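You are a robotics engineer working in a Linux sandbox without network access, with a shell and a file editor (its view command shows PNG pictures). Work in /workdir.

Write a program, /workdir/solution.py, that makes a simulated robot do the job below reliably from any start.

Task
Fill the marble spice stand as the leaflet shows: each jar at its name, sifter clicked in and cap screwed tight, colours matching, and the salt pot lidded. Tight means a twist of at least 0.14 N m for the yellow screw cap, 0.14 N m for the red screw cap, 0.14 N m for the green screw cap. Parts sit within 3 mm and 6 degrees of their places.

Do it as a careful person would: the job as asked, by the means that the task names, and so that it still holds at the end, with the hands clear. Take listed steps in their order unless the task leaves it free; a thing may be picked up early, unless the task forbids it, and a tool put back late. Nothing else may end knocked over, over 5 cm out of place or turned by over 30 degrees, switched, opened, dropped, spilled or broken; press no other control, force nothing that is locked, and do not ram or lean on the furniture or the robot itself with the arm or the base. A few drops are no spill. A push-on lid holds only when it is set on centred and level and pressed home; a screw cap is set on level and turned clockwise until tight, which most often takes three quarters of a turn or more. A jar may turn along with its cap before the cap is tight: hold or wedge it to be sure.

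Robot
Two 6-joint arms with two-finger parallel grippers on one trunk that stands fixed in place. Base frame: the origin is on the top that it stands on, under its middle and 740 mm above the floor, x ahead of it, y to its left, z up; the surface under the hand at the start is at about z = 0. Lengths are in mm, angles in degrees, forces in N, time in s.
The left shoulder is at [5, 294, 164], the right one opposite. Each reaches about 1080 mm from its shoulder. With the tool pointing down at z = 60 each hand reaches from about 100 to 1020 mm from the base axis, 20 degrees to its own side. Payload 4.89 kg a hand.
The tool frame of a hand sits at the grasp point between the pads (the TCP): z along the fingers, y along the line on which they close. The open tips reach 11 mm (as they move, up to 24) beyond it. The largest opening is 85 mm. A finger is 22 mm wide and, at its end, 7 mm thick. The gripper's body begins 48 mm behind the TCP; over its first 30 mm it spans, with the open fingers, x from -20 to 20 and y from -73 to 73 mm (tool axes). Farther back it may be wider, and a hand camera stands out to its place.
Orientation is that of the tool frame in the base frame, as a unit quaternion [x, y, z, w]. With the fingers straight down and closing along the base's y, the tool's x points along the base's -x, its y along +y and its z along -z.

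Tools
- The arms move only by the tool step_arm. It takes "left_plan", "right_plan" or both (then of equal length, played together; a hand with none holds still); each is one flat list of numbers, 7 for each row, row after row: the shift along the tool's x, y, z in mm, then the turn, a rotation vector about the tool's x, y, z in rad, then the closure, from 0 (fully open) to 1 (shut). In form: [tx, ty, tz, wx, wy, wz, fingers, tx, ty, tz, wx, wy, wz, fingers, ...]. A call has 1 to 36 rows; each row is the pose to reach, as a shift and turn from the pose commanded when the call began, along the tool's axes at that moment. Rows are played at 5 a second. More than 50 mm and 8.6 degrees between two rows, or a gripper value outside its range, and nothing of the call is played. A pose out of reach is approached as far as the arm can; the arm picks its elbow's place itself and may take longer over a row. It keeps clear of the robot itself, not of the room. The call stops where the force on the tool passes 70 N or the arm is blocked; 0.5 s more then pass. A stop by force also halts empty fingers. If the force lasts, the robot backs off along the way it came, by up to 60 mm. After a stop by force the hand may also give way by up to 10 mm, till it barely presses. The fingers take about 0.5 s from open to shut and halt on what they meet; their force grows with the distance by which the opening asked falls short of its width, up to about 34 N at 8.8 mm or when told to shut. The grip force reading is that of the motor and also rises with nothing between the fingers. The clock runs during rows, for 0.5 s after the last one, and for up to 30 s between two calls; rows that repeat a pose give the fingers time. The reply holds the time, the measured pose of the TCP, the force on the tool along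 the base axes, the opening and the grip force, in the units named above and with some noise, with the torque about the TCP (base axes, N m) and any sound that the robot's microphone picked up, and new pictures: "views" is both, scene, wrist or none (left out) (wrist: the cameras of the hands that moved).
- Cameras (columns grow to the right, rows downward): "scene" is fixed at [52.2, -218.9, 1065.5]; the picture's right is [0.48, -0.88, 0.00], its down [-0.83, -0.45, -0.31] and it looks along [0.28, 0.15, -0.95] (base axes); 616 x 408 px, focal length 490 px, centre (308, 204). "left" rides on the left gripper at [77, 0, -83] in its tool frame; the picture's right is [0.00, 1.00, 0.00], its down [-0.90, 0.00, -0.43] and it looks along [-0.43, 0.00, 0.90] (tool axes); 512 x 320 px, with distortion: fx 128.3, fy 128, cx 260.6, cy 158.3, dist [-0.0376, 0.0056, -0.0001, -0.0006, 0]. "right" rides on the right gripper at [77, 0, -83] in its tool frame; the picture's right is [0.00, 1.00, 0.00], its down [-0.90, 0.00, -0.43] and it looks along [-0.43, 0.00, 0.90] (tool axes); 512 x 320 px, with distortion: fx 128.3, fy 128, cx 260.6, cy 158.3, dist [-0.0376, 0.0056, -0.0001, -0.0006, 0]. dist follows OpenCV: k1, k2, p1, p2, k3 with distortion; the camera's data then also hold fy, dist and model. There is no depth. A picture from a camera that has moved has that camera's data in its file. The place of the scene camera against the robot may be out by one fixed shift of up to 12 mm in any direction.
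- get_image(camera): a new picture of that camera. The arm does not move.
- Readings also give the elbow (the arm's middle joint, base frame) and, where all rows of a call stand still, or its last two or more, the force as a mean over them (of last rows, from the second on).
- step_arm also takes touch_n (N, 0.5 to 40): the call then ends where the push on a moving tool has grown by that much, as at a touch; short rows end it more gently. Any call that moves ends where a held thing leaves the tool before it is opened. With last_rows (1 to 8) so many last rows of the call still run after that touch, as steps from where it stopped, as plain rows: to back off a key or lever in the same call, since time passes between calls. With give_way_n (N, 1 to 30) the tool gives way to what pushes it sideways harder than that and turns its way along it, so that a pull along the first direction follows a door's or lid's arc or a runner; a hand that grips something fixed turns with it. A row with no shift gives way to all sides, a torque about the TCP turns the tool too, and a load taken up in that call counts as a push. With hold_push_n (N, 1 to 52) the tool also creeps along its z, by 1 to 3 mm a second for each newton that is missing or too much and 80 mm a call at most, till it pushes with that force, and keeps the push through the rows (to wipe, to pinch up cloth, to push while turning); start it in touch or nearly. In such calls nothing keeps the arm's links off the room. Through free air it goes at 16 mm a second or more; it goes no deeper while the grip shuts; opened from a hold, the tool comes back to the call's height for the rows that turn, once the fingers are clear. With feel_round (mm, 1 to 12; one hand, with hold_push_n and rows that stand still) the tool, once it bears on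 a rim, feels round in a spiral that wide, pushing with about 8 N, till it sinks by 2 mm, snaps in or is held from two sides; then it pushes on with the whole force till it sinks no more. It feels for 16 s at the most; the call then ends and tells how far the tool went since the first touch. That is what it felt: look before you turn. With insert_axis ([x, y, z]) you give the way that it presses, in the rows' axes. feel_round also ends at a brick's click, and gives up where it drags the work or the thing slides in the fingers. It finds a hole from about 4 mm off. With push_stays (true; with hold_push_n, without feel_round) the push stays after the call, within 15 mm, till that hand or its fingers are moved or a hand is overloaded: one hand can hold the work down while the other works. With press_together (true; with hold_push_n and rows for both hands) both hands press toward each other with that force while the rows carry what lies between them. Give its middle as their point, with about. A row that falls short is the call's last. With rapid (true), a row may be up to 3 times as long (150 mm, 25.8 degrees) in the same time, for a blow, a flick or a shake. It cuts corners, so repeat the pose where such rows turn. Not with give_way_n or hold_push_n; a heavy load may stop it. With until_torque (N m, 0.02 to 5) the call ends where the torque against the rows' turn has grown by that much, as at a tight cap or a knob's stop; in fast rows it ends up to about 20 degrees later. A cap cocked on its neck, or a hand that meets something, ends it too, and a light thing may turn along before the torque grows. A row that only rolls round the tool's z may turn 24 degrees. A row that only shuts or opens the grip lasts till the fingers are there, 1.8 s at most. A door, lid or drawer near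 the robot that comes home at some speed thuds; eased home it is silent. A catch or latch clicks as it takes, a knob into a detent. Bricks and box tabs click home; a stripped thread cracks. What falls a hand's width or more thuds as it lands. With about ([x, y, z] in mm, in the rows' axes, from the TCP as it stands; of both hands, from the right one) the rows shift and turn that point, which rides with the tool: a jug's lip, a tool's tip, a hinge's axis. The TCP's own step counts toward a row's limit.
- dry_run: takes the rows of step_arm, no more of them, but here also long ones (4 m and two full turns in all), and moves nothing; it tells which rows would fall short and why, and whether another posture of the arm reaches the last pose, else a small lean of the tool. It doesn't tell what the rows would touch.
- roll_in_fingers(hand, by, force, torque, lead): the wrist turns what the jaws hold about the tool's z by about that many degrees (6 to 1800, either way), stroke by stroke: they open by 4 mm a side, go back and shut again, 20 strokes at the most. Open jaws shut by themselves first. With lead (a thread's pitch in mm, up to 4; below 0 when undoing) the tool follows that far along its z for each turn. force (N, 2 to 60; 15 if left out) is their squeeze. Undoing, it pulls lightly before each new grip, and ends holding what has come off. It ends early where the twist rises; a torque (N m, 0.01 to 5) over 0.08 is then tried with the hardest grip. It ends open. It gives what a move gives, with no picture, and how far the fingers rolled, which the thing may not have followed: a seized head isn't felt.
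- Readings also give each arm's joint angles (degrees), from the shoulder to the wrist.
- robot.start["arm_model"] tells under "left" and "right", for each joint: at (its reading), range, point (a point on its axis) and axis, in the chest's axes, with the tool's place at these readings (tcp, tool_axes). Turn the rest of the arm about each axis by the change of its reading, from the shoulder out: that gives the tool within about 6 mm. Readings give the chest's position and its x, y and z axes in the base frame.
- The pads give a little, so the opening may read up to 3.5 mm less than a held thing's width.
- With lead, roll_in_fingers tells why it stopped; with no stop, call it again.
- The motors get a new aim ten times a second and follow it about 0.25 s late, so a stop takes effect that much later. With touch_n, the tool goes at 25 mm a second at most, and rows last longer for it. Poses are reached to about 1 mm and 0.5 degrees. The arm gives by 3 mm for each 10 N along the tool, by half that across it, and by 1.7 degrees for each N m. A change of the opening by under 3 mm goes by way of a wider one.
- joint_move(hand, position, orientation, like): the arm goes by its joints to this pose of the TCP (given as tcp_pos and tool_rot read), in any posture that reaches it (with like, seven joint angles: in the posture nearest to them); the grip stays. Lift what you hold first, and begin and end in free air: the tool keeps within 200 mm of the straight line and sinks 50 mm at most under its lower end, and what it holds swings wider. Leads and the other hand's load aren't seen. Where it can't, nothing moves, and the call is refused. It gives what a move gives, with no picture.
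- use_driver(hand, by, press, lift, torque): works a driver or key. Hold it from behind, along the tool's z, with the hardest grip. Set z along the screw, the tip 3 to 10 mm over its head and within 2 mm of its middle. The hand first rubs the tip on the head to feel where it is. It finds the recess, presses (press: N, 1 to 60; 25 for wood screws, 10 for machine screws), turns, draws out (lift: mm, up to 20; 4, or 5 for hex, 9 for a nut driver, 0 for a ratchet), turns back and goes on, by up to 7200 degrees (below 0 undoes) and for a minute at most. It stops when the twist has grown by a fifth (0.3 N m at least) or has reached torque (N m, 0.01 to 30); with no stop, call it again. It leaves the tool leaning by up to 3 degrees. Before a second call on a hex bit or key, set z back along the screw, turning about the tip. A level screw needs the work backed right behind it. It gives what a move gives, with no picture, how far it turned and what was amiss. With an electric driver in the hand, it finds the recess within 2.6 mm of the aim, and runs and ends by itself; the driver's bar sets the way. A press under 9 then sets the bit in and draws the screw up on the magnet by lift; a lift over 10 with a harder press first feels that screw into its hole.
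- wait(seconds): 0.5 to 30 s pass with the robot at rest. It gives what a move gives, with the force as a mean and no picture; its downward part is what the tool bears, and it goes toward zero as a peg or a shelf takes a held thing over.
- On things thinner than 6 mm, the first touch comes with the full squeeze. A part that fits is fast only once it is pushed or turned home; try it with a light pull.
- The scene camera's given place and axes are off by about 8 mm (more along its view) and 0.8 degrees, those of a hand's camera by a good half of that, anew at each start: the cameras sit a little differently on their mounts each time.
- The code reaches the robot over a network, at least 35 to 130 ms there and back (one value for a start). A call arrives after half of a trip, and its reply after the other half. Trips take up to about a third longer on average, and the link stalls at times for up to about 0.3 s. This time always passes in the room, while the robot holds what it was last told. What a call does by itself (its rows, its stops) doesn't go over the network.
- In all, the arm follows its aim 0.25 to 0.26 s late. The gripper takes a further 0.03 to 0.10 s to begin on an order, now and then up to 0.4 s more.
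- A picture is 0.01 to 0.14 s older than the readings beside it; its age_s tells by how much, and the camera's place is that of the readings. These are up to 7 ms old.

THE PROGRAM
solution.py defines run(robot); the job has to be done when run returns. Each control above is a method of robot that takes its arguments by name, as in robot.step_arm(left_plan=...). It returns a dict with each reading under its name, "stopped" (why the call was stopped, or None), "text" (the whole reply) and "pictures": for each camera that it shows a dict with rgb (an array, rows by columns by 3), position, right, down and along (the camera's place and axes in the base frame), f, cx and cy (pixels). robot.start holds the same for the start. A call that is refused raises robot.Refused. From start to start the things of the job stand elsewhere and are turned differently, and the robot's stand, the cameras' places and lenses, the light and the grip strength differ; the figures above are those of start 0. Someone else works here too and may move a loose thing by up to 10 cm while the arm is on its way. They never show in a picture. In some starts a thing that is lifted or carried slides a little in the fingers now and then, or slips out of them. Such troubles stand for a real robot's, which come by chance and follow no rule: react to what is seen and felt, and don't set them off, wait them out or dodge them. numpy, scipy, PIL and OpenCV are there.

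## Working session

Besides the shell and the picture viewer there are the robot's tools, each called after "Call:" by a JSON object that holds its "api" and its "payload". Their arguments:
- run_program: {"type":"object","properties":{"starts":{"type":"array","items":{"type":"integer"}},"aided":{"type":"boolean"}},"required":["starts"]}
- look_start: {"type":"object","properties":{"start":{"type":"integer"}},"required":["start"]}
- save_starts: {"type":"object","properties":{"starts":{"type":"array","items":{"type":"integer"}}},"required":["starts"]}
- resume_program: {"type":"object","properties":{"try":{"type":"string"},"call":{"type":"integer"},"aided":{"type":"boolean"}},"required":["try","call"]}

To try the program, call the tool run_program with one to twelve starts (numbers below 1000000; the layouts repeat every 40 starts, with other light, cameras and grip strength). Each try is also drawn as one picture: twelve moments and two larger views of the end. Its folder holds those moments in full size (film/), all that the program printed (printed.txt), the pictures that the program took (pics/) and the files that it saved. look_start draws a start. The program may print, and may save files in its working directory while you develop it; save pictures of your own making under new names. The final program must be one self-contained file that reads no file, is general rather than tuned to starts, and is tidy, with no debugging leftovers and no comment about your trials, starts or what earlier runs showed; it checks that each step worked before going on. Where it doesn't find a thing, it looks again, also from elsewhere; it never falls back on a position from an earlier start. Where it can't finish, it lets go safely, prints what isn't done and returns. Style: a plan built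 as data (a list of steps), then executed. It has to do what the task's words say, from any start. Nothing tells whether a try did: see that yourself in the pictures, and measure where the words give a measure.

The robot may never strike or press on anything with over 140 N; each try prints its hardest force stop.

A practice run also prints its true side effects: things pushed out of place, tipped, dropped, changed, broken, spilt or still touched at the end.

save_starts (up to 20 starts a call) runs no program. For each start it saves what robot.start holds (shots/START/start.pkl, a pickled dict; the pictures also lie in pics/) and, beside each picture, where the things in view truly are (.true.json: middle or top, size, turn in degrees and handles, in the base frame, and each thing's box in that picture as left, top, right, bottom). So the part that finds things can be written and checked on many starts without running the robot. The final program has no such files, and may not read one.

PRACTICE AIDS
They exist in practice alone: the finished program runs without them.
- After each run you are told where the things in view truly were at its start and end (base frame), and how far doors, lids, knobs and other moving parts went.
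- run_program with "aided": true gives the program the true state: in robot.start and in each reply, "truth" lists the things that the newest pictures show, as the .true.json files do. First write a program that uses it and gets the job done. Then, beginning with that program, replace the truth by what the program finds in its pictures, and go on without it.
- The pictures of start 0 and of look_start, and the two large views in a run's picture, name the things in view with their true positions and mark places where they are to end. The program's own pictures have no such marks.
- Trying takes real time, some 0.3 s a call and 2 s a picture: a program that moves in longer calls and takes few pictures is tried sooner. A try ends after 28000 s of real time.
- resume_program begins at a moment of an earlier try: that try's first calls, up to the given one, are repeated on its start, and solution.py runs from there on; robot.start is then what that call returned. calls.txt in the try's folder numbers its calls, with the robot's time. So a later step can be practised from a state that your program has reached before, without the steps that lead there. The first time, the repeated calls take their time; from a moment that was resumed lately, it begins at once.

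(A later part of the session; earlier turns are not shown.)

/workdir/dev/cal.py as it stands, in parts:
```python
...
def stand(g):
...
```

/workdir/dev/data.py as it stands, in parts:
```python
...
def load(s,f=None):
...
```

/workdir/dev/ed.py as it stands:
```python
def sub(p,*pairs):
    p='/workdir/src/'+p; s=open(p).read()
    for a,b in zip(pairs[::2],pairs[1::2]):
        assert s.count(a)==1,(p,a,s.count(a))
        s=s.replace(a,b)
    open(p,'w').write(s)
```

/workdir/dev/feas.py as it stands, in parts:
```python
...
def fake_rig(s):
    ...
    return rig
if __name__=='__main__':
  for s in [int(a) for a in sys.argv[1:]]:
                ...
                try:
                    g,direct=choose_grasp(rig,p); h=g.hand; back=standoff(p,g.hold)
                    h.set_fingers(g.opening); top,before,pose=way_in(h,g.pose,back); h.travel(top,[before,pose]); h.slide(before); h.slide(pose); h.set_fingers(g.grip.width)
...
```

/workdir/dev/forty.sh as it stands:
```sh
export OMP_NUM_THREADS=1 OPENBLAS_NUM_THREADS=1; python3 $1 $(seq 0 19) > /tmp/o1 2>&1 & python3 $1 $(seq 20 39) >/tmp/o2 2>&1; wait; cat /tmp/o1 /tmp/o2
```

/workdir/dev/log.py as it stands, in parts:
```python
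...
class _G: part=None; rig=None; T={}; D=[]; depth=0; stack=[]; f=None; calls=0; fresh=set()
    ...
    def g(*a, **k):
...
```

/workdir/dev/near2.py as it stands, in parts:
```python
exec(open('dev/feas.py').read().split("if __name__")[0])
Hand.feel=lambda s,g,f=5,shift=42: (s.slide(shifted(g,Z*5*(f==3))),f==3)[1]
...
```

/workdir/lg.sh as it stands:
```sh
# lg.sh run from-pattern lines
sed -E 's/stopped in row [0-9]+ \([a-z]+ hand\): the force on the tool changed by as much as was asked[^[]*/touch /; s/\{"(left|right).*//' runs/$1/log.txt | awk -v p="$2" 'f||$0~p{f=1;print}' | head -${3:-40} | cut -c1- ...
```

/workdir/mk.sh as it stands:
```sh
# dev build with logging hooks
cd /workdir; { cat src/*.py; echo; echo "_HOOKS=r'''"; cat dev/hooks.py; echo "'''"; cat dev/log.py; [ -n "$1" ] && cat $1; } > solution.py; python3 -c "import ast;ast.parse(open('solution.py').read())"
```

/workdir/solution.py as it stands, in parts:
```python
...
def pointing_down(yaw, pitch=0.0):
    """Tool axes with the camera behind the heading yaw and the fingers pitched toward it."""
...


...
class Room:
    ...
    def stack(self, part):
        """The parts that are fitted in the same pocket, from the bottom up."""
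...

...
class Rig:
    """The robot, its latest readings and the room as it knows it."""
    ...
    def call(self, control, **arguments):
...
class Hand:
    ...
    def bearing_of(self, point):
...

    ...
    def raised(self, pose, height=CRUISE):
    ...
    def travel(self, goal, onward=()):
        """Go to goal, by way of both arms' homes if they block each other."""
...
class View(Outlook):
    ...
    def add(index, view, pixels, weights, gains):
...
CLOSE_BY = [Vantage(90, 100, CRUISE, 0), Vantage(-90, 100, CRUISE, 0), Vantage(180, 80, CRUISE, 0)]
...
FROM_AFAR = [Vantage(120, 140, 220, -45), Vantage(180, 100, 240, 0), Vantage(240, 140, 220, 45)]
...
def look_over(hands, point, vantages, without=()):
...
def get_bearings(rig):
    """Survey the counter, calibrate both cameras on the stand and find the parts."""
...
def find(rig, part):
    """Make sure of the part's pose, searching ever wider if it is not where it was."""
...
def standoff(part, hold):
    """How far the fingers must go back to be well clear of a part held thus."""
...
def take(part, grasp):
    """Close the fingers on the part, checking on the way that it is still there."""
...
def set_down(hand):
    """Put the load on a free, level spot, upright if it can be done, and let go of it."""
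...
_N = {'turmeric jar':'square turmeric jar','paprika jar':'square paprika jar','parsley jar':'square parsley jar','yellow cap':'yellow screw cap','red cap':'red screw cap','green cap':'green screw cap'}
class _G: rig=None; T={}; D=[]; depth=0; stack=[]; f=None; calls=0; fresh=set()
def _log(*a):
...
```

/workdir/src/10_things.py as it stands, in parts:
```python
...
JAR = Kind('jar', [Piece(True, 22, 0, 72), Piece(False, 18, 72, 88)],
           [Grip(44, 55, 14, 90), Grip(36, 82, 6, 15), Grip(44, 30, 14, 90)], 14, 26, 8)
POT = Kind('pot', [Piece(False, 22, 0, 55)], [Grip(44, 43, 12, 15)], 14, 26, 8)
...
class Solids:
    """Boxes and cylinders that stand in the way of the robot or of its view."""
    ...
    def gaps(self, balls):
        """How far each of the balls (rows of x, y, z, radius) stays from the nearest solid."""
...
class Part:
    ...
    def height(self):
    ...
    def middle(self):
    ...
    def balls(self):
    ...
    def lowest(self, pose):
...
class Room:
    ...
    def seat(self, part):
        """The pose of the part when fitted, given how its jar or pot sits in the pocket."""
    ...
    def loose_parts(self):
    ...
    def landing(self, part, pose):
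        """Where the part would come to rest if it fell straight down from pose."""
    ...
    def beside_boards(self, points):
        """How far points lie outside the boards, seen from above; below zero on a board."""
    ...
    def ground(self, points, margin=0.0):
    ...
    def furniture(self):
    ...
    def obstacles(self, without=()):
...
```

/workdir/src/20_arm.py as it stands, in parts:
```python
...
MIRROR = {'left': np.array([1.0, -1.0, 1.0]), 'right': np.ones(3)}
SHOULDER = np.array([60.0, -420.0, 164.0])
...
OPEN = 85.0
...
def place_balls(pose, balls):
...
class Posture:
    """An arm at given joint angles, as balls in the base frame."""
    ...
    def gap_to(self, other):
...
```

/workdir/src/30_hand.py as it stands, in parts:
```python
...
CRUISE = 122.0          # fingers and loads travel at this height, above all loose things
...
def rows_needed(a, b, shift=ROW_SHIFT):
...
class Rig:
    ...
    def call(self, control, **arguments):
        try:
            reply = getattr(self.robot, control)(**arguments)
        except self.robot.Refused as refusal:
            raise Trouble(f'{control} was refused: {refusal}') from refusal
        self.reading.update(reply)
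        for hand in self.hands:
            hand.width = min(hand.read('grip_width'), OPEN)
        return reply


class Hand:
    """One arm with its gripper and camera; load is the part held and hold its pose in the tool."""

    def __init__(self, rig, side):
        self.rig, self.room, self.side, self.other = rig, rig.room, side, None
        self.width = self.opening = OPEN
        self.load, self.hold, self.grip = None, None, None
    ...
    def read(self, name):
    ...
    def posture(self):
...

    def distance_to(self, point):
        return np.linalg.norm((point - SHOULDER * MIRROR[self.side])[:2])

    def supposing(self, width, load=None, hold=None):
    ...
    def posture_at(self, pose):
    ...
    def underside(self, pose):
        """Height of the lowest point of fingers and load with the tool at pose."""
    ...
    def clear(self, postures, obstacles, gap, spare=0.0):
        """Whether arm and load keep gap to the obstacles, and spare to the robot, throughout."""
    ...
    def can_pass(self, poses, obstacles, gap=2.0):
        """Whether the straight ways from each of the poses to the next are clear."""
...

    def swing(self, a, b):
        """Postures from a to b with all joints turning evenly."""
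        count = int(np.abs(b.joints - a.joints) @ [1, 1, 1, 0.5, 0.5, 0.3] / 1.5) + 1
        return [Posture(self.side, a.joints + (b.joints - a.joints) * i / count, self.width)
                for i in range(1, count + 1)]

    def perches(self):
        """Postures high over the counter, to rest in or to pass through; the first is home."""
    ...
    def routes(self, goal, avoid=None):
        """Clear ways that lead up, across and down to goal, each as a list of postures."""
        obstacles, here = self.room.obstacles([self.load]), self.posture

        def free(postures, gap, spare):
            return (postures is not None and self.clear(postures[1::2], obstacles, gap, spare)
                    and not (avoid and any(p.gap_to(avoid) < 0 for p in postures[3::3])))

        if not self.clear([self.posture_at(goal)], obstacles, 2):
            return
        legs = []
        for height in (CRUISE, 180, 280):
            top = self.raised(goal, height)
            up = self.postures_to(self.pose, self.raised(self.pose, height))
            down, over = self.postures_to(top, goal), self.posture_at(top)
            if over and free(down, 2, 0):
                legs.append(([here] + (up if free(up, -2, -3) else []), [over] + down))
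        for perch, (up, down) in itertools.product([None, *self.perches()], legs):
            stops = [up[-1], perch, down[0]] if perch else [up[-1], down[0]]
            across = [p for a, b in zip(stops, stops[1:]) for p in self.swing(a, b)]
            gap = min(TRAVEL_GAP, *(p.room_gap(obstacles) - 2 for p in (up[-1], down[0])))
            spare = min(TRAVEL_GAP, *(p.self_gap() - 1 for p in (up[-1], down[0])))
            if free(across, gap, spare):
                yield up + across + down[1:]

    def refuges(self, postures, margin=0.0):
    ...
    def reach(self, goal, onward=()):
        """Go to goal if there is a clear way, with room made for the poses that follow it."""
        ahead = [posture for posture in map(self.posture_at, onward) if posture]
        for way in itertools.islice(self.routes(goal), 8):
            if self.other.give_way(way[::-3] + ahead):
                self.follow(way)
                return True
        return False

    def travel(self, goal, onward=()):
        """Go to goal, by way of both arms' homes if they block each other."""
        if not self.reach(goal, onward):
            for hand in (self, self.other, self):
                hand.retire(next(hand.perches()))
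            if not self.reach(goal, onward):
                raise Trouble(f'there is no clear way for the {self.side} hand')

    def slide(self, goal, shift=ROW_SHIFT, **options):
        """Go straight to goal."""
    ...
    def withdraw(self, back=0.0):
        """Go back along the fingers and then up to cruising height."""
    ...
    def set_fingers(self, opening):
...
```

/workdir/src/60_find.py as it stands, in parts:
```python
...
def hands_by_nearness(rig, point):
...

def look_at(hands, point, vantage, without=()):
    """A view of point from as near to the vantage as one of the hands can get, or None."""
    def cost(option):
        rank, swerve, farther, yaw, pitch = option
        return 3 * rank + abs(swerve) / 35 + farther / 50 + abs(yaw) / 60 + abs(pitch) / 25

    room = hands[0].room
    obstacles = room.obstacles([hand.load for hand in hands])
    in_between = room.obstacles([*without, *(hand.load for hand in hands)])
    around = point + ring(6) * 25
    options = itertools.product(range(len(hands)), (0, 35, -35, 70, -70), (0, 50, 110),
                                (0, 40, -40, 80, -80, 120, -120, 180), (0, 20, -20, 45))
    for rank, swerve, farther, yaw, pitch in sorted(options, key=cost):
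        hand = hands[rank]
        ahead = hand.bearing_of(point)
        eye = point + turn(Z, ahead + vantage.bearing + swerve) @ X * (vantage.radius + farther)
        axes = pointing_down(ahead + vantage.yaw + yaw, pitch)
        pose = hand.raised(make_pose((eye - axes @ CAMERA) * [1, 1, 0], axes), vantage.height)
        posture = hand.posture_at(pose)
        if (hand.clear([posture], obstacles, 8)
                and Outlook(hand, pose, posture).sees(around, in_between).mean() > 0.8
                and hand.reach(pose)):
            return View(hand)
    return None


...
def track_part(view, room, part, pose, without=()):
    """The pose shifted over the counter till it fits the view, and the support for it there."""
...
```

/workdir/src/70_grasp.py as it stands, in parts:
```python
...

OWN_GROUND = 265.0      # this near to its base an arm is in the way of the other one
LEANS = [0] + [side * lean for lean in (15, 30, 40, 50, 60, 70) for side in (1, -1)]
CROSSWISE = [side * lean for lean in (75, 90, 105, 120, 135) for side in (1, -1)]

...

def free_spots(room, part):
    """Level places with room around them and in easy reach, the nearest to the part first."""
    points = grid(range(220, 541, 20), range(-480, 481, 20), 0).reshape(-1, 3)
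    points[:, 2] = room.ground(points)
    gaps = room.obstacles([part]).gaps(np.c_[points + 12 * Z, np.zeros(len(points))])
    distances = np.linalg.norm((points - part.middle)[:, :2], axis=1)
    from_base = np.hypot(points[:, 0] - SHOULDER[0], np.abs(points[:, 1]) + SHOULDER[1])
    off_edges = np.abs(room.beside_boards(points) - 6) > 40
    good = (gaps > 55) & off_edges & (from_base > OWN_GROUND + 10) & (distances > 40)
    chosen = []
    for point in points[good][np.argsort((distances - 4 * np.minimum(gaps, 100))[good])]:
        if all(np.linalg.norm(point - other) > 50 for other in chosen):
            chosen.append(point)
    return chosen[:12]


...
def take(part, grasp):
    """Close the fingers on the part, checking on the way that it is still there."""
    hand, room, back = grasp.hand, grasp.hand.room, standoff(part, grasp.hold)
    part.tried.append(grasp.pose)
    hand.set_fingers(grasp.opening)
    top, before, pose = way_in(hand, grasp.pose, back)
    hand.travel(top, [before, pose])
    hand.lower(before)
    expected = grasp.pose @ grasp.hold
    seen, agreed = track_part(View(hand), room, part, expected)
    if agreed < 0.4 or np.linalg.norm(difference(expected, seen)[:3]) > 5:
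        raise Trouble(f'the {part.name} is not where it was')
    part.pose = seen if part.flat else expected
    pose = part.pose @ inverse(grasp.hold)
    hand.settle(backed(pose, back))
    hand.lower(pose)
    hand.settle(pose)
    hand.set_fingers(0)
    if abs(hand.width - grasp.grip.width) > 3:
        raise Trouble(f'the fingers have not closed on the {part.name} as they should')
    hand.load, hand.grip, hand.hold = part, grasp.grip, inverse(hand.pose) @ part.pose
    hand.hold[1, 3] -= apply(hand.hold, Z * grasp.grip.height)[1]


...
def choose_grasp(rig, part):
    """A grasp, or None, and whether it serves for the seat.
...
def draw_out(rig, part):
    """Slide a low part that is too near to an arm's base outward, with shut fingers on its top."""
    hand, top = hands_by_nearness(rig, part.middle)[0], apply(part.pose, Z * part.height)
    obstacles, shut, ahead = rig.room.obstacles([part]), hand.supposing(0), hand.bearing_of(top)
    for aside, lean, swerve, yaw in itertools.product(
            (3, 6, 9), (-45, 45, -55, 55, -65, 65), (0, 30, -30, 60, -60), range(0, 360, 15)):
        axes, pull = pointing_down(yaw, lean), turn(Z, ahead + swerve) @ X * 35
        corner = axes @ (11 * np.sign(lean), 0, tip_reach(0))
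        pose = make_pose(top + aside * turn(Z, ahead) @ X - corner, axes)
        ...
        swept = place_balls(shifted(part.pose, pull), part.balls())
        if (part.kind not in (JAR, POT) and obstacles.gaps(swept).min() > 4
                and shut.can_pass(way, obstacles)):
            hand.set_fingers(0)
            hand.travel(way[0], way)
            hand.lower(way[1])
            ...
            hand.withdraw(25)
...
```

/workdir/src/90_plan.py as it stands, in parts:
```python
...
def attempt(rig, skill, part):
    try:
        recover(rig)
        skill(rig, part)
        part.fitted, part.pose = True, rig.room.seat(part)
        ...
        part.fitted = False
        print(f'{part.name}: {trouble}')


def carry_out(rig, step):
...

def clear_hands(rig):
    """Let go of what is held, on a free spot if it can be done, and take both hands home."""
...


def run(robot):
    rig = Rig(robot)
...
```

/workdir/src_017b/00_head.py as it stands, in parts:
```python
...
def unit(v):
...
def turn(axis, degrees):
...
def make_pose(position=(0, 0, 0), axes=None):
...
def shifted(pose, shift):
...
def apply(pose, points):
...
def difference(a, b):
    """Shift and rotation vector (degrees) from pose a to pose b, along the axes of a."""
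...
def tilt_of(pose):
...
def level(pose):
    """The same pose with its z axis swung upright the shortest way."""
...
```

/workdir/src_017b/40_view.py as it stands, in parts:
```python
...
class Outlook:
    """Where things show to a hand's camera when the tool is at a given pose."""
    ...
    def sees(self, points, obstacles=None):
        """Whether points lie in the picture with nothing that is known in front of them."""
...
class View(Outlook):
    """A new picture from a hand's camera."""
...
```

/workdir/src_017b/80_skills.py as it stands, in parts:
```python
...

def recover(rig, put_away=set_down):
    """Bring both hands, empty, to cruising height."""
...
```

```bash
cd /workdir && export OMP_NUM_THREADS=1; cat > /tmp/t.py <<'E'
import sys; sys.argv=['x','15']
src=open('dev/feas.py').read().replace("g,direct=choose_grasp(rig,p); h=g.hand;","g,direct=choose_grasp(rig,p); print(p.name,p.middle,g.hand.side,g.grip,180-tilt_of(g.hold),direct,g.hand.posture_at(g.pose).joints,flush=True); h=g.hand;")
a,b=src.split("if __name__=='__main__':")
exec(a)
_r=Hand.reach; _t=Hand.retire; N=[0]
def reach(s,goal,onward=()):
    print('  reach',s.side,s.posture.joints,'->',s.posture_at(goal).joints,'other',s.other.posture.joints,flush=True); r=_r(s,goal,onward); print('  =',r); return r
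def retire(s,perch):
    t0=time.time(); r=_t(s,perch); print('    retire',s.side,perch.joints,r,round(time.time()-t0,1),flush=True); N[0]+=not r
    if N[0]>8: sys.exit()
    return r
Hand.reach=reach; Hand.retire=retire
exec("if 1:"+b)
E
timeout 300 python3 /tmp/t.py 2>&1 | tail -32
```

```text
  reach left [-20.81   6.43 113.75  82.07 103.2  -16.23] -> [-36.41 -30.02 142.7  112.68  90.   -36.41] other [ -2.38 -21.62 108.27  86.65  90.    -2.38]
  = True
  reach left [-36.41 -33.03 136.8  103.78  90.   -36.41] -> [ 44.25   1.99 112.38 114.37  90.    25.25] other [ -2.38 -21.62 108.27  86.65  90.    -2.38]
  = True
turmeric jar [131. 161.  44.] right Grip(width=44, height=55, depth=14, step=90) 0.0 True [ 69.8   23.21 106.34 129.55  90.   -31.2 ]
  reach right [ -2.38 -21.62 108.27  86.65  90.    -2.38] -> [ 69.8   17.29 101.52 118.81  90.   -31.2 ] other [ 44.25   4.97 116.32 121.29  90.    25.25]
    retire left [ 79.35  -5.68  55.08  49.4   90.   -20.65] True 0.3
  = True
  reach right [ 69.8   14.57  97.66 112.24  90.   -31.2 ] -> [ 61.13  -0.19 114.6  114.41  90.    -9.87] other [ 79.35  -5.68  55.08  49.4   90.   -20.65]
  = True
paprika jar [362. 297.  52.] left Grip(width=44, height=55, depth=14, step=90) 0.0 True [ -2.1  -12.28 145.07 132.79  90.     2.9 ]
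  reach left [ 79.35  -5.68  55.08  49.4   90.   -20.65] -> [ -2.1  -20.76 138.19 117.42  90.     2.9 ] other [ 61.13   2.86 118.61 121.47  90.    -9.87]
    retire right [ 10.07   1.79  95.07  96.86  90.   -14.93] True 0.3
  = True
  reach left [ -2.1  -24.23 132.76 108.53  90.     2.9 ] -> [ 48.72  -5.7  119.78 114.08  90.    29.72] other [ 10.07   1.79  95.07  96.86  90.   -14.93]
  = True
red sifter [ 171.   -364.     10.36] left Grip(width=36, height=8.5, depth=3.7, step=15) 39.99999999999997 False [ 66.25  43.68  84.14 142.06  71.06 -89.34]
  reach left [ 48.72  -2.51 124.   121.49  90.    29.72] -> [ 65.49  34.4   80.79 129.18  70.88 -90.11] other [ 10.07   1.79  95.07  96.86  90.   -14.93]
  = True
  reach left [ 65.49  34.08  80.43 128.5   70.88 -90.11] -> [ 64.94  70.46  20.32 110.35 125.61  58.6 ] other [ 10.07   1.79  95.07  96.86  90.   -14.93]
  = True
red sifter [ 480. -440.    5.] right Grip(width=36, height=8.5, depth=3.7, step=15) 0.0 True [-21.31   8.7  134.6  143.3   90.   -21.31]
  reach right [ 10.07   1.79  95.07  96.86  90.   -14.93] -> [-21.31  -4.84 126.29 121.45  90.   -21.31] other [ 66.    68.61  24.68 112.13 125.96  59.84]
    retire left [ 60.07  16.11  30.41  46.53  90.   -14.93] False 31.7
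    retire left [ 35.07  16.11  30.41  46.53  90.   -14.93] False 22.2
    retire left [ 10.07  16.11  30.41  46.53  90.   -14.93] False 21.4
    retire left [ 54.35  -5.68  55.08  49.4   90.   -20.65] False 21.0
    retire left [ 79.35  -5.68  55.08  49.4   90.   -20.65] False 33.9
    retire left [ 60.07   2.94  73.26  76.19  90.   -14.93] False 29.8
    retire left [ 60.07  16.11  30.41  46.53  90.   -14.93] False 23.5
    retire left [ 35.07  16.11  30.41  46.53  90.   -14.93] False 20.2
    retire left [ 10.07  16.11  30.41  46.53  90.   -14.93] False 23.1
```

```bash
cd /workdir && sh lg.sh 017_start15 "= red sifter" 14 170; grep -h "take .* grip" runs/01[67]_*/log.txt | awk '{print $3,$4,$6,"lean",$10}' | sort | uniq -c | sort -k1nr
```

```text
 345.2 #197 carry_out =========== red sifter
 352.7 #203   inspect v55 True [ 170.2 -364.2    9.4] flat False err [-0.8 -0.2 -0.6] tilt 22.5/25
 352.7 #203   take left grip 36 open 60 lean 40 tooltilt 26 yaw -149
 369.3 #208     track_part v56 red sifter agreed 0.90 moved [-4.5 -4.1 -3.7] err [-5.3 -4.4 -4.4] tilt 22.5/25
 369.3 #208     TROUBLE in take : the red sifter is not where it was l [ 176.5 -347.2   60.3] F [-0.3  0.2 -0.2] w 59.6 r [ -2.8 -43.8 598.6] F [-0.2  0.4  1.1] w 0.0
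 384.1 #216   inspect v59 True [ 170.1 -364.    10.1] flat False err [-0.9  0.   0.1] tilt 24.3/25
 384.1 #216   take left grip 36 open 60 lean 40 tooltilt 22 yaw -160
 399.8 #221     track_part v60 red sifter agreed 0.87 moved [-2.7 -2.  -3.1] err [-3.6 -2.  -3. ] tilt 24.3/25
 407.1 #227   take v60 done w 35.5
 408.9 #228   set_down 
 408.9 #229     check_hold v61 err [ 0.  -0.2  0.1] tilt 24.2/25 gripz 27.3
 422.2 #232     > l touch_n=3 | touch [ 470.8 -442.3   28.1] F [-0.5 -0.6  0.8] w 35.5 
 423.6 #233     release v61 [ 470.9 -442.3   28. ]
 444.6 #241   track_stand v64 False stand err [-0.7 -0.4] 0.1
     91 take left 44 lean 0
     61 take right 44 lean 0
     58 take right 36 lean 0
     21 take right 18 lean 0
     21 take right 36 lean 15
     16 take right 36 lean 30
     10 take left 44 lean 15
      6 take left 44 lean 30
      6 take right 36 lean 40
      6 take right 44 lean 15
      3 take left 36 lean 40
      3 take left 44 lean 135
      3 take left 44 lean 40
      3 take left 44 lean 75
      2 take left 18 lean 0
      2 take left 36 lean 0
      2 take left 44 lean 105
      2 take left 44 lean 50
      1 take left 18 lean 15
      1 take left 36 lean 30
      1 take left 44 lean 60
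      1 take left 44 lean 70
      1 take right 18 lean 15
      1 take right 44 lean 30
      1 take right 44 lean 60
      1 take right 44 lean 70
```

```bash
cd /workdir && python3 - <<'E'
exec(open('dev/ed.py').read())
sub('30_hand.py',
'''            hand.width = min(hand.read('grip_width'), OPEN)
        return reply
''','''            hand.width = min(hand.read('grip_width'), OPEN)
        return reply

    def go_home(self):
        """Take both hands home, each making way for the other where that is needed."""
        for hand in self.hands * 2:
            home = next(hand.perches()).tool
            if rows_needed(hand.pose, home) > 1:
                hand.reach(home)
''',
'''    def swing(self, a, b):
        """Postures from a to b with all joints turning evenly."""
        count = int(np.abs(b.joints - a.joints) @ [1, 1, 1, 0.5, 0.5, 0.3] / 1.5) + 1
        return [Posture(self.side, a.joints + (b.joints - a.joints) * i / count, self.width)
                for i in range(1, count + 1)]
''','''    def swing(self, stops, step):
        """Postures from each of the stops to the next, with all joints turning evenly."""
        for a, b in zip(stops, stops[1:]):
            count = int(np.abs(b.joints - a.joints) @ [1, 1, 1, 0.5, 0.5, 0.3] / step) + 1
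            for joints in np.linspace(a.joints, b.joints, count + 1)[1:]:
                yield Posture(self.side, joints, self.width)
''',
'''        obstacles, here = self.room.obstacles([self.load]), self.posture

        def free(postures, gap, spare):
            return (postures is not None and self.clear(postures[1::2], obstacles, gap, spare)
                    and not (avoid and any(p.gap_to(avoid) < 0 for p in postures[3::3])))
''','''        obstacles, here = self.room.obstacles([self.load]), self.posture
        nearest = min(here.gap_to(avoid) - 1, 0) if avoid else None

        def free(postures, gap, spare):
            return postures is not None and all(
                self.clear([p], obstacles, gap, spare) and not (avoid and p.gap_to(avoid) < nearest)
                for p in postures)
''',
'''            across = [p for a, b in zip(stops, stops[1:]) for p in self.swing(a, b)]
''','',
'''            if free(across, gap, spare):
                yield up + across + down[1:]
''','''            if all(free(self.swing(stops, step), gap, spare) for step in (20, 3)):
                yield [*up, *self.swing(stops, 1.5), *down[1:]]
''',
'''            for hand in (self, self.other, self):
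                hand.retire(next(hand.perches()))
''','''            self.rig.go_home()
''',
'''itertools.islice(self.routes(goal), 8)''','''itertools.islice(self.routes(goal), 5)''')
sub('60_find.py',
'''def look_at(hands, point, vantage, without=()):
    """A view of point from as near to the vantage as one of the hands can get, or None."""
''','''def viewpoints(hands, point, vantage, without):
    """Hands and poses that have point in sight, those nearest to the vantage first."""
''',
'''                and Outlook(hand, pose, posture).sees(around, in_between).mean() > 0.8
                and hand.reach(pose)):
            return View(hand)
    return None
''','''                and Outlook(hand, pose, posture).sees(around, in_between).mean() > 0.8):
            yield hand, pose


def look_at(hands, point, vantage, without=()):
    """A view of point from as near to the vantage as one of the hands can get, or None."""
    for hand, pose in itertools.islice(viewpoints(hands, point, vantage, without), 8):
        if hand.reach(pose):
            return View(hand)
    return None
''')
sub('70_grasp.py',
'''def free_spots(room, part):
    """Level places with room around them and in easy reach, the nearest to the part first."""
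    points =''','''def free_spots(hand, part):
    """Level places with room around them and in easy reach, the nearest to the part first."""
    room = hand.room
    points =''',
'''    from_base = np.hypot(points[:, 0] - SHOULDER[0], np.abs(points[:, 1]) + SHOULDER[1])
    off_edges = np.abs(room.beside_boards(points) - 6) > 40
    good = (gaps > 55) & off_edges & (from_base > OWN_GROUND + 10) & (distances > 40)
''','''    own, other = hand.distance_to(points), hand.other.distance_to(points)
    handy = (np.minimum(own, other) > OWN_GROUND + 10) & (own < EASY_REACH)
    off_edges = np.abs(room.beside_boards(points) - 6) > 40
    good = (gaps > 55) & off_edges & handy & (distances > 40)
''',
'''free_spots(room, part):
        options''','''free_spots(hand, part):
        options''',
'''OWN_GROUND = 265.0      # this near to its base an arm is in the way of the other one
''','''OWN_GROUND = 265.0      # this near to its base an arm is in the way of the other one
EASY_REACH = 760.0
''',
'''    seen, agreed = track_part(View(hand), room, part, expected)
    if agreed < 0.4 or np.linalg.norm(difference(expected, seen)[:3]) > 5:
''','''    view = View(hand)
    seen, agreed = track_part(view, room, part, expected)
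    aside = np.cross((seen - expected)[:3, 3], unit(part.middle - view.eye))
    if agreed < 0.4 or np.linalg.norm(aside) > 4.5:
''')
sub('30_hand.py','''    def distance_to(self, point):
        return np.linalg.norm((point - SHOULDER * MIRROR[self.side])[:2])
''','''    def distance_to(self, points):
        return np.linalg.norm((points - SHOULDER * MIRROR[self.side])[..., :2], axis=-1)
''')
s=open('src/80_skills.py').read()
a=s.index("def recover(")
s=s[:a]+'''def free_hand(hand, put_away):
    """Bring the hand, empty, to cruising height."""
    if hand.load:
        hand.withdraw()
        put_away(hand)
    if hand.opening == 0 and hand.width > 2:
        hand.set_fingers(hand.width + 14)
    if hand.underside(hand.pose) < CRUISE - 5:
        hand.withdraw(15)


def clear_hands(rig):
    """Let go of what is held, on a free spot if it can be done, and take both hands home."""
    for put_away in (set_down, set_down, set_down_here):
        try:
            for hand in rig.hands:
                free_hand(hand, put_away)
            rig.go_home()
            return
        except Trouble as trouble:
            print(trouble)


'''
open('src/80_skills.py','w').write(s)
s=open('src/90_plan.py').read()
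a=s.index("def clear_hands("); b=s.index("def run(")
s=s[:a]+s[b:]
s=s.replace("        recover(rig)\n","").replace("""        print(f'{part.name}: {trouble}')
""","""        print(f'{part.name}: {trouble}')
        clear_hands(rig)
""")
open('src/90_plan.py','w').write(s)
E
export OMP_NUM_THREADS=1; timeout 300 python3 /tmp/t.py 2>&1 | sed -n 18,40p
```

```text
  reach left [ 79.35  -5.68  55.08  49.4   90.   -20.65] -> [ -2.1  -20.76 138.19 117.42  90.     2.9 ] other [ 61.13   2.86 118.61 121.47  90.    -9.87]
    retire right [ 10.07   1.79  95.07  96.86  90.   -14.93] True 0.3
  = True
  reach left [ -2.1  -24.23 132.76 108.53  90.     2.9 ] -> [ 48.72  -5.7  119.78 114.08  90.    29.72] other [ 10.07   1.79  95.07  96.86  90.   -14.93]
  = True
red sifter [ 171.   -364.     10.36] left Grip(width=36, height=8.5, depth=3.7, step=15) 39.99999999999997 False [ 66.25  43.68  84.14 142.06  71.06 -89.34]
  reach left [ 48.72  -2.51 124.   121.49  90.    29.72] -> [ 65.49  34.4   80.79 129.18  70.88 -90.11] other [ 10.07   1.79  95.07  96.86  90.   -14.93]
  = True
  reach left [ 65.49  34.08  80.43 128.5   70.88 -90.11] -> [ 61.11  31.84  97.62 165.15 109.4   24.81] other [ 10.07   1.79  95.07  96.86  90.   -14.93]
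  = True
red sifter [ 380. -260.   13.] right Grip(width=36, height=8.5, depth=3.7, step=15) 0.0 True [  4.57  -0.91 143.44 142.53  90.   -25.43]
  reach right [ 10.07   1.79  95.07  96.86  90.   -14.93] -> [  4.57 -15.04 134.29 119.24  90.   -25.43] other [ 62.01  30.87 100.27 166.58 109.92  25.59]
    retire left [ 60.07   1.79  95.07  96.86  90.   -14.93] True 0.2
  = True
  reach right [  4.57 -15.83 133.34 117.51  90.   -25.43] -> [ 51.96   1.88 118.29 120.16  90.   -19.04] other [ 60.07   1.79  95.07  96.86  90.   -14.93]
    retire left [ 79.35 -16.48  90.11  73.63  90.   -20.65] True 0.2
  = True
yellow sifter [ 106. -209.    5.] right Grip(width=36, height=8.5, depth=3.7, step=15) 15.0 False [ 49.82 -16.11 153.4  124.37  97.7  -30.31]
  reach right [ 51.96   2.38 118.85 121.24  90.   -19.04] -> [ 50.52 -30.27 140.02  96.75  97.54 -29.62] other [ 79.35 -16.48  90.11  73.63  90.   -20.65]
  = True
  reach right [ 50.52 -30.8  139.03  95.23  97.54 -29.62] -> [ 33.06 -17.61 136.03 119.24  75.02  93.17] other [ 79.35 -16.48  90.11  73.63  90.   -20.65]
  = True
yellow sifter [220. -80.   5.] right Grip(width=36, height=8.5, depth=3.7, step=15) 0.0 True [ 43.91   3.06 141.31 144.36  90.   -16.09]
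```

```bash
cd /workdir && cat > dev/rand.py <<'E'
# random displacements of one part: is there a way to handle it?
exec(open('dev/feas.py').read().split("if __name__")[0])
Hand.feel=lambda s,g,f=5,shift=42: (s.slide(shifted(g,Z*5*(f==3))),f==3)[1]
def settle_on(room,p,place,R):
    """pose resting at place: flat or tilted over a board's edge"""
    m=np.r_[place[:2],0]; b=room.beside_boards(np.array([m,m+X,m+Y])); r=p.kind.pieces[0].radius
    if tilt_of(make_pose(axes=R))>45:
        P=make_pose(m-R[:,2]*p.height/2,R); return shifted(P,Z*(room.ground(m[None],10)[0]-p.lowest(P))),False
    R=level(make_pose(axes=R))[:3,:3]
    if b[0]<0: return make_pose(m+Z*8,R),True
    if b[0]>r: return make_pose(m,R),True
    t=np.degrees(np.arctan2(8,r+b[0])); d=np.array([b[1]-b[0],b[2]-b[0],0])
    P=make_pose(m,turn(np.cross(Z,d),t)@R); return shifted(P,-Z*p.lowest(P)),False
if __name__=='__main__':
  seed=int(os.environ.get('SEED',0)); n=bad=0; out=[]
  for s in [int(a) for a in sys.argv[1:]]:
    rig=fake_rig(s); room=rig.room; rnd=np.random.default_rng(s+100*seed); st0=dict(rig.robot.st)
    for p in (p for step in PLAN for p in sorted((room.parts[n] for n in step.parts),key=lambda p:0 if p.pose is None else min(h.distance_to(p.middle) for h in rig.hands))):
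        if p.pose is not None:
            P0=p.pose; m0=p.middle; ob=room.obstacles([p]); k=0
            while k<3:
                p.pose,p.flat=settle_on(room,p,m0+turn(Z,rnd.uniform(0,360))@X*rnd.uniform(40,100),P0[:3,:3])
                B=place_balls(p.pose,p.balls()); gap=ob.gaps(B).min(); rb=min(h.distance_to(B[:,:3]).min() for h in rig.hands)
                if gap<2 or rb<74 or p.middle[0]<-50: k+=0.05; continue
                k+=1; n+=1
                if gap>50 and rb>170 and p.middle[0]<470: continue
                t0=time.time(); g,direct=choose_grasp(rig,p); msg=None
                if g is None:
                    P1=p.pose
                    try: draw_out(rig,p); msg='draw'
                    except Trouble as e: msg='FAIL '+str(e)[-12:]; bad+=1; out.append((s,p.name,P1,p.flat,[q.name for q in room.parts.values() if q.fitted]))
                    p.pose=P1; rig.robot.st.update(st0); rig.reading.update(st0)
                    for h in rig.hands: h.width=h.opening=85
                if msg: print(s,p.name,p.middle,f'tilt {tilt_of(p.pose):.0f} gap {gap:.0f} base {rb:.0f} leaflet {Solids(room.furniture()[5:8]).gaps(B).min():.0f}',msg,f'{time.time()-t0:.0f}s',flush=True)
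        p.fitted=True; p.pose=room.seat(p)
  print('n',n,'bad',bad); pickle.dump(out,open(f'/tmp/rand{sys.argv[1]}.pkl','wb'))
E
sh mk.sh; nohup sh dev/forty.sh dev/rand.py > /tmp/rand.txt 2>&1 &
sleep 240; cat /tmp/o1 /tmp/o2
```

```text
3 red sifter [ 145.01 -477.71    5.  ] tilt 0 gap 144 base 85 leaflet 396 draw 1s
4 yellow sifter [  84.49 -328.14    5.  ] tilt 0 gap 133 base 78 leaflet 454 draw 2s
4 yellow sifter [ 104.28 -338.85    5.  ] tilt 0 gap 111 base 74 leaflet 439 draw 2s
5 yellow sifter [ 149.31 -467.23    5.  ] tilt 0 gap 27 base 84 leaflet 400 draw 1s
6 turmeric jar [100.13 286.32  22.5 ] tilt 91 gap 54 base 109 leaflet 385 FAIL out of reach 1s
n 648 bad 1
21 red sifter [ 134.95 -491.43    5.  ] tilt 0 gap 130 base 86 leaflet 416 draw 1s
25 red sifter [ 195.05 -415.63    5.  ] tilt 0 gap 96 base 118 leaflet 350 draw 1s
26 red sifter [ 151.23 -394.28    5.  ] tilt 0 gap 136 base 77 leaflet 380 draw 1s
27 red sifter [ 163.71 -437.45    5.  ] tilt 0 gap 169 base 88 leaflet 405 draw 1s
32 yellow sifter [  -4.48 -347.09    5.  ] tilt 0 gap 249 base 80 leaflet 524 draw 2s
37 red sifter [  73.55 -320.05    5.  ] tilt 0 gap 100 base 83 leaflet 443 draw 2s
38 red sifter [ 186.25 -459.28    8.85] tilt 17 gap 107 base 116 leaflet 349 draw 1s
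39 parsley jar [116.94 325.37  22.22] tilt 90 gap 72 base 83 leaflet 321 FAIL out of reach 1s
39 parsley jar [227.67 370.15  30.22] tilt 90 gap 19 base 126 leaflet 237 FAIL out of reach 1s
n 639 bad 2
```

```bash
cd /workdir && python3 - <<'E'
exec(open('dev/ed.py').read())
sub('70_grasp.py',
'''    hand, top = hands_by_nearness(rig, part.middle)[0], apply(part.pose, Z * part.height)
''','''    lying = tilt_of(part.pose) > 45
    top = part.middle + Z * part.kind.pieces[0].radius if lying else apply(part.pose, Z * part.height)
    hand, would_tip = hands_by_nearness(rig, top)[0], part.kind in (JAR, POT) and not lying
''',
'''        if (part.kind not in (JAR, POT) and obstacles.gaps(swept).min() > 4
                and shut.can_pass(way, obstacles)):
''','''        if not would_tip and obstacles.gaps(swept).min() > 4 and shut.can_pass(way, obstacles):
''')
E
cat > dev/rand2.py <<'E'
exec(open('dev/rand.py').read().split("if __name__=='__main__':\n  seed")[0])
for f in glob.glob('/tmp/rand[02]*.pkl'):
  for s,n,P,flat,fit in pickle.load(open(f,'rb')):
    rig=fake_rig(s); room=rig.room
    for q in fit: q=room.parts[q]; q.fitted=True; q.pose=room.seat(q)
    p=room.parts[n]; p.pose,p.flat=P,flat; o=[]
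    for _ in range(3):
        g,d=choose_grasp(rig,p)
        if g: o.append(f'grasp {g.hand.side} {g.grip.height} {180-tilt_of(g.hold):.0f}'); break
        try: draw_out(rig,p); o.append(f'draw {p.middle}')
        except Trouble as e: o.append(str(e)); break
    print(s,n,apply(P,Z*p.height/2),P[:3,2],o,[(q.name,q.middle) for q in room.loose_parts() if q is not p and np.linalg.norm(q.middle-p.middle)<130])
E
python3 dev/rand2.py
```

```text
6 turmeric jar [100.13 286.32  22.5 ] [-0.99  0.15 -0.01] ['draw [110.19 252.79  22.5 ]', 'grasp left 82 105'] [('parsley jar', array([223., 303.,  52.]))]
39 parsley jar [116.94 325.37  22.22] [ 0.98  0.22 -0.  ] ['draw [134.99 295.38  22.22]', 'grasp right 82 90'] [('turmeric jar', array([258., 314.,  52.]))]
39 parsley jar [227.67 370.15  30.22] [ 0.98  0.22 -0.  ] ['draw [261.22 360.18  30.22]', 'grasp left 82 75'] [('turmeric jar', array([258., 314.,  52.]))]
```

```bash
cd /workdir && cat > dev/x1.py <<'E'


def _truth(p):
    t=_G.T[_N.get(p.name,p.name)]; return f"true {t['centre']} tilt {t['tilt']}"

def _drop(rig, part, rnd):
    for _ in range(3):
        find(rig, part)
        grasp, direct = choose_grasp(rig, part)
        take(part, grasp); hand=grasp.hand
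        hand.withdraw(standoff(part, grasp.hold))
        if direct: break
        set_down(hand)
    spot=free_spots(hand,part)[rnd.integers(3)]
    goal=hand.raised(make_pose(spot,pointing_down(hand.bearing_of(spot))))
    hand.travel(goal)
    d=turn(Z,rnd.uniform(0,360))@X
    speed=rnd.uniform(10,40)
    hand.slide(shifted(goal,-d*speed*3))
    here=hand.pose; plan=[]
    for i in range(1,6):
        r=difference(here,shifted(here,d*speed*i)); plan+=[*r[:3],0,0,0,1.0 if i<2 else 1-(grasp.grip.width+12)/85]
    rig.call('step_arm',**{hand.side+'_plan':[float(x) for x in plan]})
    hand.opening=grasp.grip.width+12
    part.pose,part.flat,hand.load=rig.room.landing(part,goal@hand.hold),False,None
    views=look_over([hand],part.middle,FROM_AFAR[1:2])
    _log('DROPPED',part.name,'speed',round(speed*5),'guess',part.middle,_truth(part))

def _run(robot):
    rig=Rig(robot); room=rig.room; get_bearings(rig); rnd=np.random.default_rng(int(abs(room.stand[0,3])))
    lying=[p for p in room.parts.values() if p.kind is JAR and tilt_of(p.pose)>60]
    for p in lying+[room.parts[n] for n in (('red sifter','red cap','salt pot lid') if not lying else ())]:
        try:
            find(rig,p); _log('BEFORE',p.name,_truth(p)); draw_out(rig,p); e=p.middle; find(rig,p); _log('AFTER',p.name,'expected',e,_truth(p))
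        except Trouble as t: clear_hands(rig)
    bad=set()
    names=['red sifter','red cap','salt pot lid','green sifter','yellow cap']*3 if not lying else ['salt pot','paprika jar','green cap','yellow sifter']*3
    for n in names:
        p=room.parts[n]
        if n in bad or rig.reading['t']>520: continue
        try:
            _drop(rig,p,rnd); t=_G.T[_N.get(n,n)]
            if t['tilt']>60 and p.kind is not JAR and not (p.kind is POT and t['tilt']<120):
                bad.add(n); p.pose=make_pose((*t['centre'][:2],0)); _G.stack.append('flipped'); look_over(hands_by_nearness(rig,p.middle),p.middle,CLOSE_BY+FROM_AFAR,[p]); _G.stack.pop()
        except Trouble as t: clear_hands(rig); bad.add(n)
    clear_hands(rig)
E
sh mk.sh dev/x1.py; python3 - <<'E'
s=open('/workdir/solution.py').read()
print(s.count('_run'), s[-3000:][:300])
E
```

```text
3           if not getattr(e,'seen',0): e.seen=1; _log('TROUBLE in',name,':',e,*[f"{h.side[0]} {h.pose[:3,3]} F {np.array(h.read('contact_force'))} w {h.width}" for h in _G.rig.hands])
            raise
        finally: _G.stack.pop(); _G.depth-=bool(before)
        msg=after and after(r, *a, **k)
   
```

Call:
{"api": "run_program", "payload": {"starts": [83,85,119,126], "aided": true}}

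```text
start 83: the program ran to its end; ended at 541 s after 280 calls; force stops 0; side effects: none; picture: runs/018_start83/film.png
truly, at the start (base frame, mm): marble spice stand middle [287.0, -32.0, 20.0], turned 10.0 degrees; square turmeric jar middle [229.0, 153.0, 52.0], turned 82.0 degrees; square paprika jar middle [408.0, 329.0, 44.0], turned 179.0 degrees; square parsley jar middle [244.0, 295.0, 52.0], turned 7.0 degrees; salt pot middle [476.0, 188.0, 28.0], turned -101.0 degrees; salt pot lid middle [472.0, -373.0, 22.0], turned 101.0 degrees; yellow sifter middle [284.0, -364.0, 13.0], turned 62.0 degrees; yellow screw cap middle [354.0, -454.0, 18.0], turned 89.0 degrees; red sifter middle [178.0, -510.0, 5.0], turned 5.0 degrees; red screw cap middle [389.0, -299.0, 18.0], turned 45.0 degrees; green screw cap middle [364.0, -376.0, 18.0], turned 0.0 degrees; spice stand leaflet middle [623.0, -92.0, 133.0], turned -93.0 degrees; whiting steak middle [592.0, 359.0, 17.0], turned -84.0 degrees; whiting steak middle [648.0, 362.0, 17.0], turned 98.0 degrees; grey cap board middle [356.0, -384.0, 4.0], turned -91.0 degrees; whiting steak middle [647.0, 421.0, 17.0], turned -98.0 degrees
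truly, at the end (base frame, mm): marble spice stand middle [287.0, -32.0, 20.0], turned 10.0 degrees; square turmeric jar middle [229.0, 153.0, 52.0], turned 82.0 degrees; square paprika jar middle [408.0, 329.0, 44.0], turned 179.0 degrees; square parsley jar middle [244.0, 295.0, 52.0], turned 7.0 degrees; salt pot middle [476.0, 188.0, 28.0], turned -101.0 degrees; salt pot lid middle [585.0, -366.0, 14.0], turned 51.0 degrees; yellow sifter middle [285.0, -364.0, 13.0], turned 62.0 degrees; yellow screw cap middle [422.0, -343.0, 18.0], turned -118.0 degrees; red sifter middle [320.0, -146.0, 5.0], turned 78.0 degrees; red screw cap middle [372.0, -167.0, 10.0], turned 42.0 degrees; green sifter middle [219.0, -180.0, 5.0], turned 42.0 degrees; green screw cap middle [364.0, -376.0, 18.0], turned 0.0 degrees; grey cap board middle [356.0, -384.0, 4.0], turned -91.0 degrees; whiting steak middle [592.0, 424.0, 17.0], turned 95.0 degrees; whiting steak middle [592.0, 359.0, 17.0], turned -84.0 degrees; whiting steak middle [591.0, 483.0, 17.0], turned -102.0 degrees
the right arm was held up: stopped in row 3 (right hand): the held thing left the tool; the commanded pose is now the measured one

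start 85: the program ran to its end; ended at 542 s after 298 calls; force stops 0; side effects: none; picture: runs/018_start85/film.png
truly, at the start (base frame, mm): marble spice stand middle [340.0, -78.0, 20.0], turned -90.0 degrees; square turmeric jar middle [275.0, 148.0, 52.0], turned -74.0 degrees; square paprika jar middle [406.0, 268.0, 52.0], turned 32.0 degrees; square parsley jar middle [227.0, 318.0, 52.0], turned -163.0 degrees; salt pot middle [453.0, 47.0, 28.0], turned -16.0 degrees; salt pot lid middle [459.0, -413.0, 18.0], turned -52.0 degrees; yellow sifter middle [189.0, -384.0, 6.0], turned -49.0 degrees; yellow screw cap middle [310.0, -466.0, 18.0], turned 57.0 degrees; red sifter middle [210.0, -480.0, 13.0], turned -132.0 degrees; red screw cap middle [299.0, -285.0, 18.0], turned 14.0 degrees; green sifter middle [219.0, -308.0, 13.0], turned -144.0 degrees; green screw cap middle [337.0, -348.0, 18.0], turned 16.0 degrees; spice stand leaflet middle [630.0, -88.0, 133.0], turned -91.0 degrees; checked tea towel middle [145.0, -938.0, 2.0]; whiting steak middle [592.0, 359.0, 17.0], turned -84.0 degrees; whiting steak middle [648.0, 361.0, 17.0], turned 98.0 degrees
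truly, at the end (base frame, mm): marble spice stand middle [340.0, -78.0, 20.0], turned -90.0 degrees; square turmeric jar middle [275.0, 148.0, 52.0], turned -74.0 degrees; square paprika jar middle [406.0, 268.0, 52.0], turned 32.0 degrees; square parsley jar middle [227.0, 318.0, 52.0], turned -163.0 degrees; salt pot middle [453.0, 47.0, 28.0], turned -16.0 degrees; salt pot lid middle [451.0, -248.0, 14.0], turned 69.0 degrees; yellow sifter middle [189.0, -383.0, 6.0], turned -48.0 degrees; yellow screw cap middle [522.0, -533.0, 10.0], turned 50.0 degrees; red sifter middle [513.0, -382.0, 5.0], turned 138.0 degrees; red screw cap middle [172.0, -149.0, 10.0], turned -8.0 degrees; green sifter middle [253.0, -8.0, 5.0], turned 109.0 degrees; green screw cap middle [339.0, -347.0, 18.0], turned 16.0 degrees; whiting steak middle [592.0, 423.0, 17.0], turned 95.0 degrees; grey cap board middle [325.0, -378.0, 4.0], turned -87.0 degrees; whiting steak middle [591.0, 483.0, 17.0], turned -102.0 degrees; whiting steak middle [592.0, 359.0, 17.0], turned -84.0 degrees

start 119: the program ran to its end; ended at 475 s after 250 calls; force stops 0; side effects: none; picture: runs/018_start119/film.png
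truly, at the start (base frame, mm): marble spice stand middle [303.0, 33.0, 20.0], turned -93.0 degrees; square turmeric jar middle [258.0, 314.0, 52.0], turned -179.0 degrees; square paprika jar middle [525.0, 328.0, 44.0], turned 178.0 degrees; square parsley jar middle [189.0, 326.0, 30.0], turned 102.0 degrees; salt pot middle [389.0, 286.0, 36.0], turned 3.0 degrees; salt pot lid middle [398.0, -258.0, 22.0], turned -69.0 degrees; yellow sifter middle [181.0, -258.0, 13.0], turned -96.0 degrees; yellow screw cap middle [272.0, -395.0, 18.0], turned -113.0 degrees; red sifter middle [205.0, -399.0, 13.0], turned -16.0 degrees; red screw cap middle [295.0, -227.0, 18.0], turned 91.0 degrees; green sifter middle [31.0, -128.0, 5.0], turned 150.0 degrees; green screw cap middle [296.0, -297.0, 18.0], turned 91.0 degrees; spice stand leaflet middle [573.0, 27.0, 133.0], turned -89.0 degrees; grey cap board middle [296.0, -297.0, 4.0], turned -89.0 degrees; beige jar board middle [293.0, 305.0, 4.0], turned -88.0 degrees; whiting steak middle [542.0, 459.0, 17.0], turned -84.0 degrees
truly, at the end (base frame, mm): marble spice stand middle [303.0, 33.0, 20.0], turned -93.0 degrees; square turmeric jar middle [258.0, 314.0, 52.0], turned -179.0 degrees; square paprika jar middle [525.0, 333.0, 44.0], turned 175.0 degrees; square parsley jar middle [185.0, 292.0, 30.0], turned 102.0 degrees; salt pot middle [433.0, 563.0, 22.0], turned 17.0 degrees; salt pot lid middle [398.0, -258.0, 22.0], turned -69.0 degrees; yellow sifter middle [531.0, -413.0, 5.0], turned 93.0 degrees; yellow screw cap middle [272.0, -395.0, 18.0], turned -113.0 degrees; red sifter middle [205.0, -399.0, 13.0], turned -16.0 degrees; red screw cap middle [295.0, -227.0, 18.0], turned 91.0 degrees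; green sifter middle [31.0, -128.0, 5.0], turned 150.0 degrees; green screw cap middle [392.0, -493.0, 10.0], turned -35.0 degrees; whiting steak middle [542.0, 459.0, 17.0], turned -84.0 degrees; whiting steak middle [542.0, 523.0, 17.0], turned 95.0 degrees; whiting steak middle [598.0, 461.0, 17.0], turned 98.0 degrees; whiting steak middle [597.0, 521.0, 17.0], turned -98.0 degrees

start 126: the program ran to its end; ended at 531 s after 275 calls; force stops 0; side effects: none; picture: runs/018_start126/film.png
truly, at the start (base frame, mm): marble spice stand middle [341.0, 41.0, 20.0], turned 11.0 degrees; square turmeric jar middle [143.0, 240.0, 22.0], turned -9.0 degrees; square paprika jar middle [407.0, 288.0, 52.0], turned -135.0 degrees; square parsley jar middle [223.0, 303.0, 52.0], turned -1.0 degrees; salt pot middle [363.0, 191.0, 33.0], turned -57.0 degrees; salt pot lid middle [410.0, -218.0, 22.0], turned -155.0 degrees; yellow sifter middle [157.0, -217.0, 5.0], turned 45.0 degrees; yellow screw cap middle [340.0, -343.0, 18.0], turned 90.0 degrees; red sifter middle [246.0, -389.0, 11.0], turned 53.0 degrees; red screw cap middle [430.0, -117.0, 10.0], turned 169.0 degrees; green sifter middle [259.0, -159.0, 12.0], turned 156.0 degrees; green screw cap middle [340.0, -273.0, 18.0], turned 90.0 degrees; beige jar board middle [323.0, 295.0, 4.0], turned -83.0 degrees; spice stand leaflet middle [626.0, 26.0, 133.0], turned -89.0 degrees; whiting steak middle [592.0, 459.0, 17.0], turned -84.0 degrees; whiting steak middle [648.0, 461.0, 17.0], turned 98.0 degrees
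truly, at the end (base frame, mm): marble spice stand middle [341.0, 41.0, 20.0], turned 11.0 degrees; square turmeric jar middle [157.0, 207.0, 22.0], turned -9.0 degrees; square paprika jar middle [341.0, 343.0, 52.0], turned 145.0 degrees; square parsley jar middle [223.0, 303.0, 52.0], turned -1.0 degrees; salt pot middle [508.0, 358.0, 28.0], turned -67.0 degrees; salt pot lid middle [410.0, -218.0, 22.0], turned -155.0 degrees; yellow sifter middle [522.0, -259.0, 5.0], turned 102.0 degrees; yellow screw cap middle [347.0, -348.0, 18.0], turned 85.0 degrees; red sifter middle [246.0, -389.0, 11.0], turned 53.0 degrees; red screw cap middle [430.0, -117.0, 10.0], turned 169.0 degrees; green sifter middle [259.0, -159.0, 12.0], turned 156.0 degrees; green screw cap middle [455.0, -465.0, 10.0], turned 96.0 degrees; whiting steak middle [592.0, 459.0, 17.0], turned -84.0 degrees; whiting steak middle [592.0, 523.0, 17.0], turned 95.0 degrees; beige jar board middle [323.0, 295.0, 4.0], turned -83.0 degrees; grey cap board middle [340.0, -273.0, 4.0], turned -90.0 degrees
```

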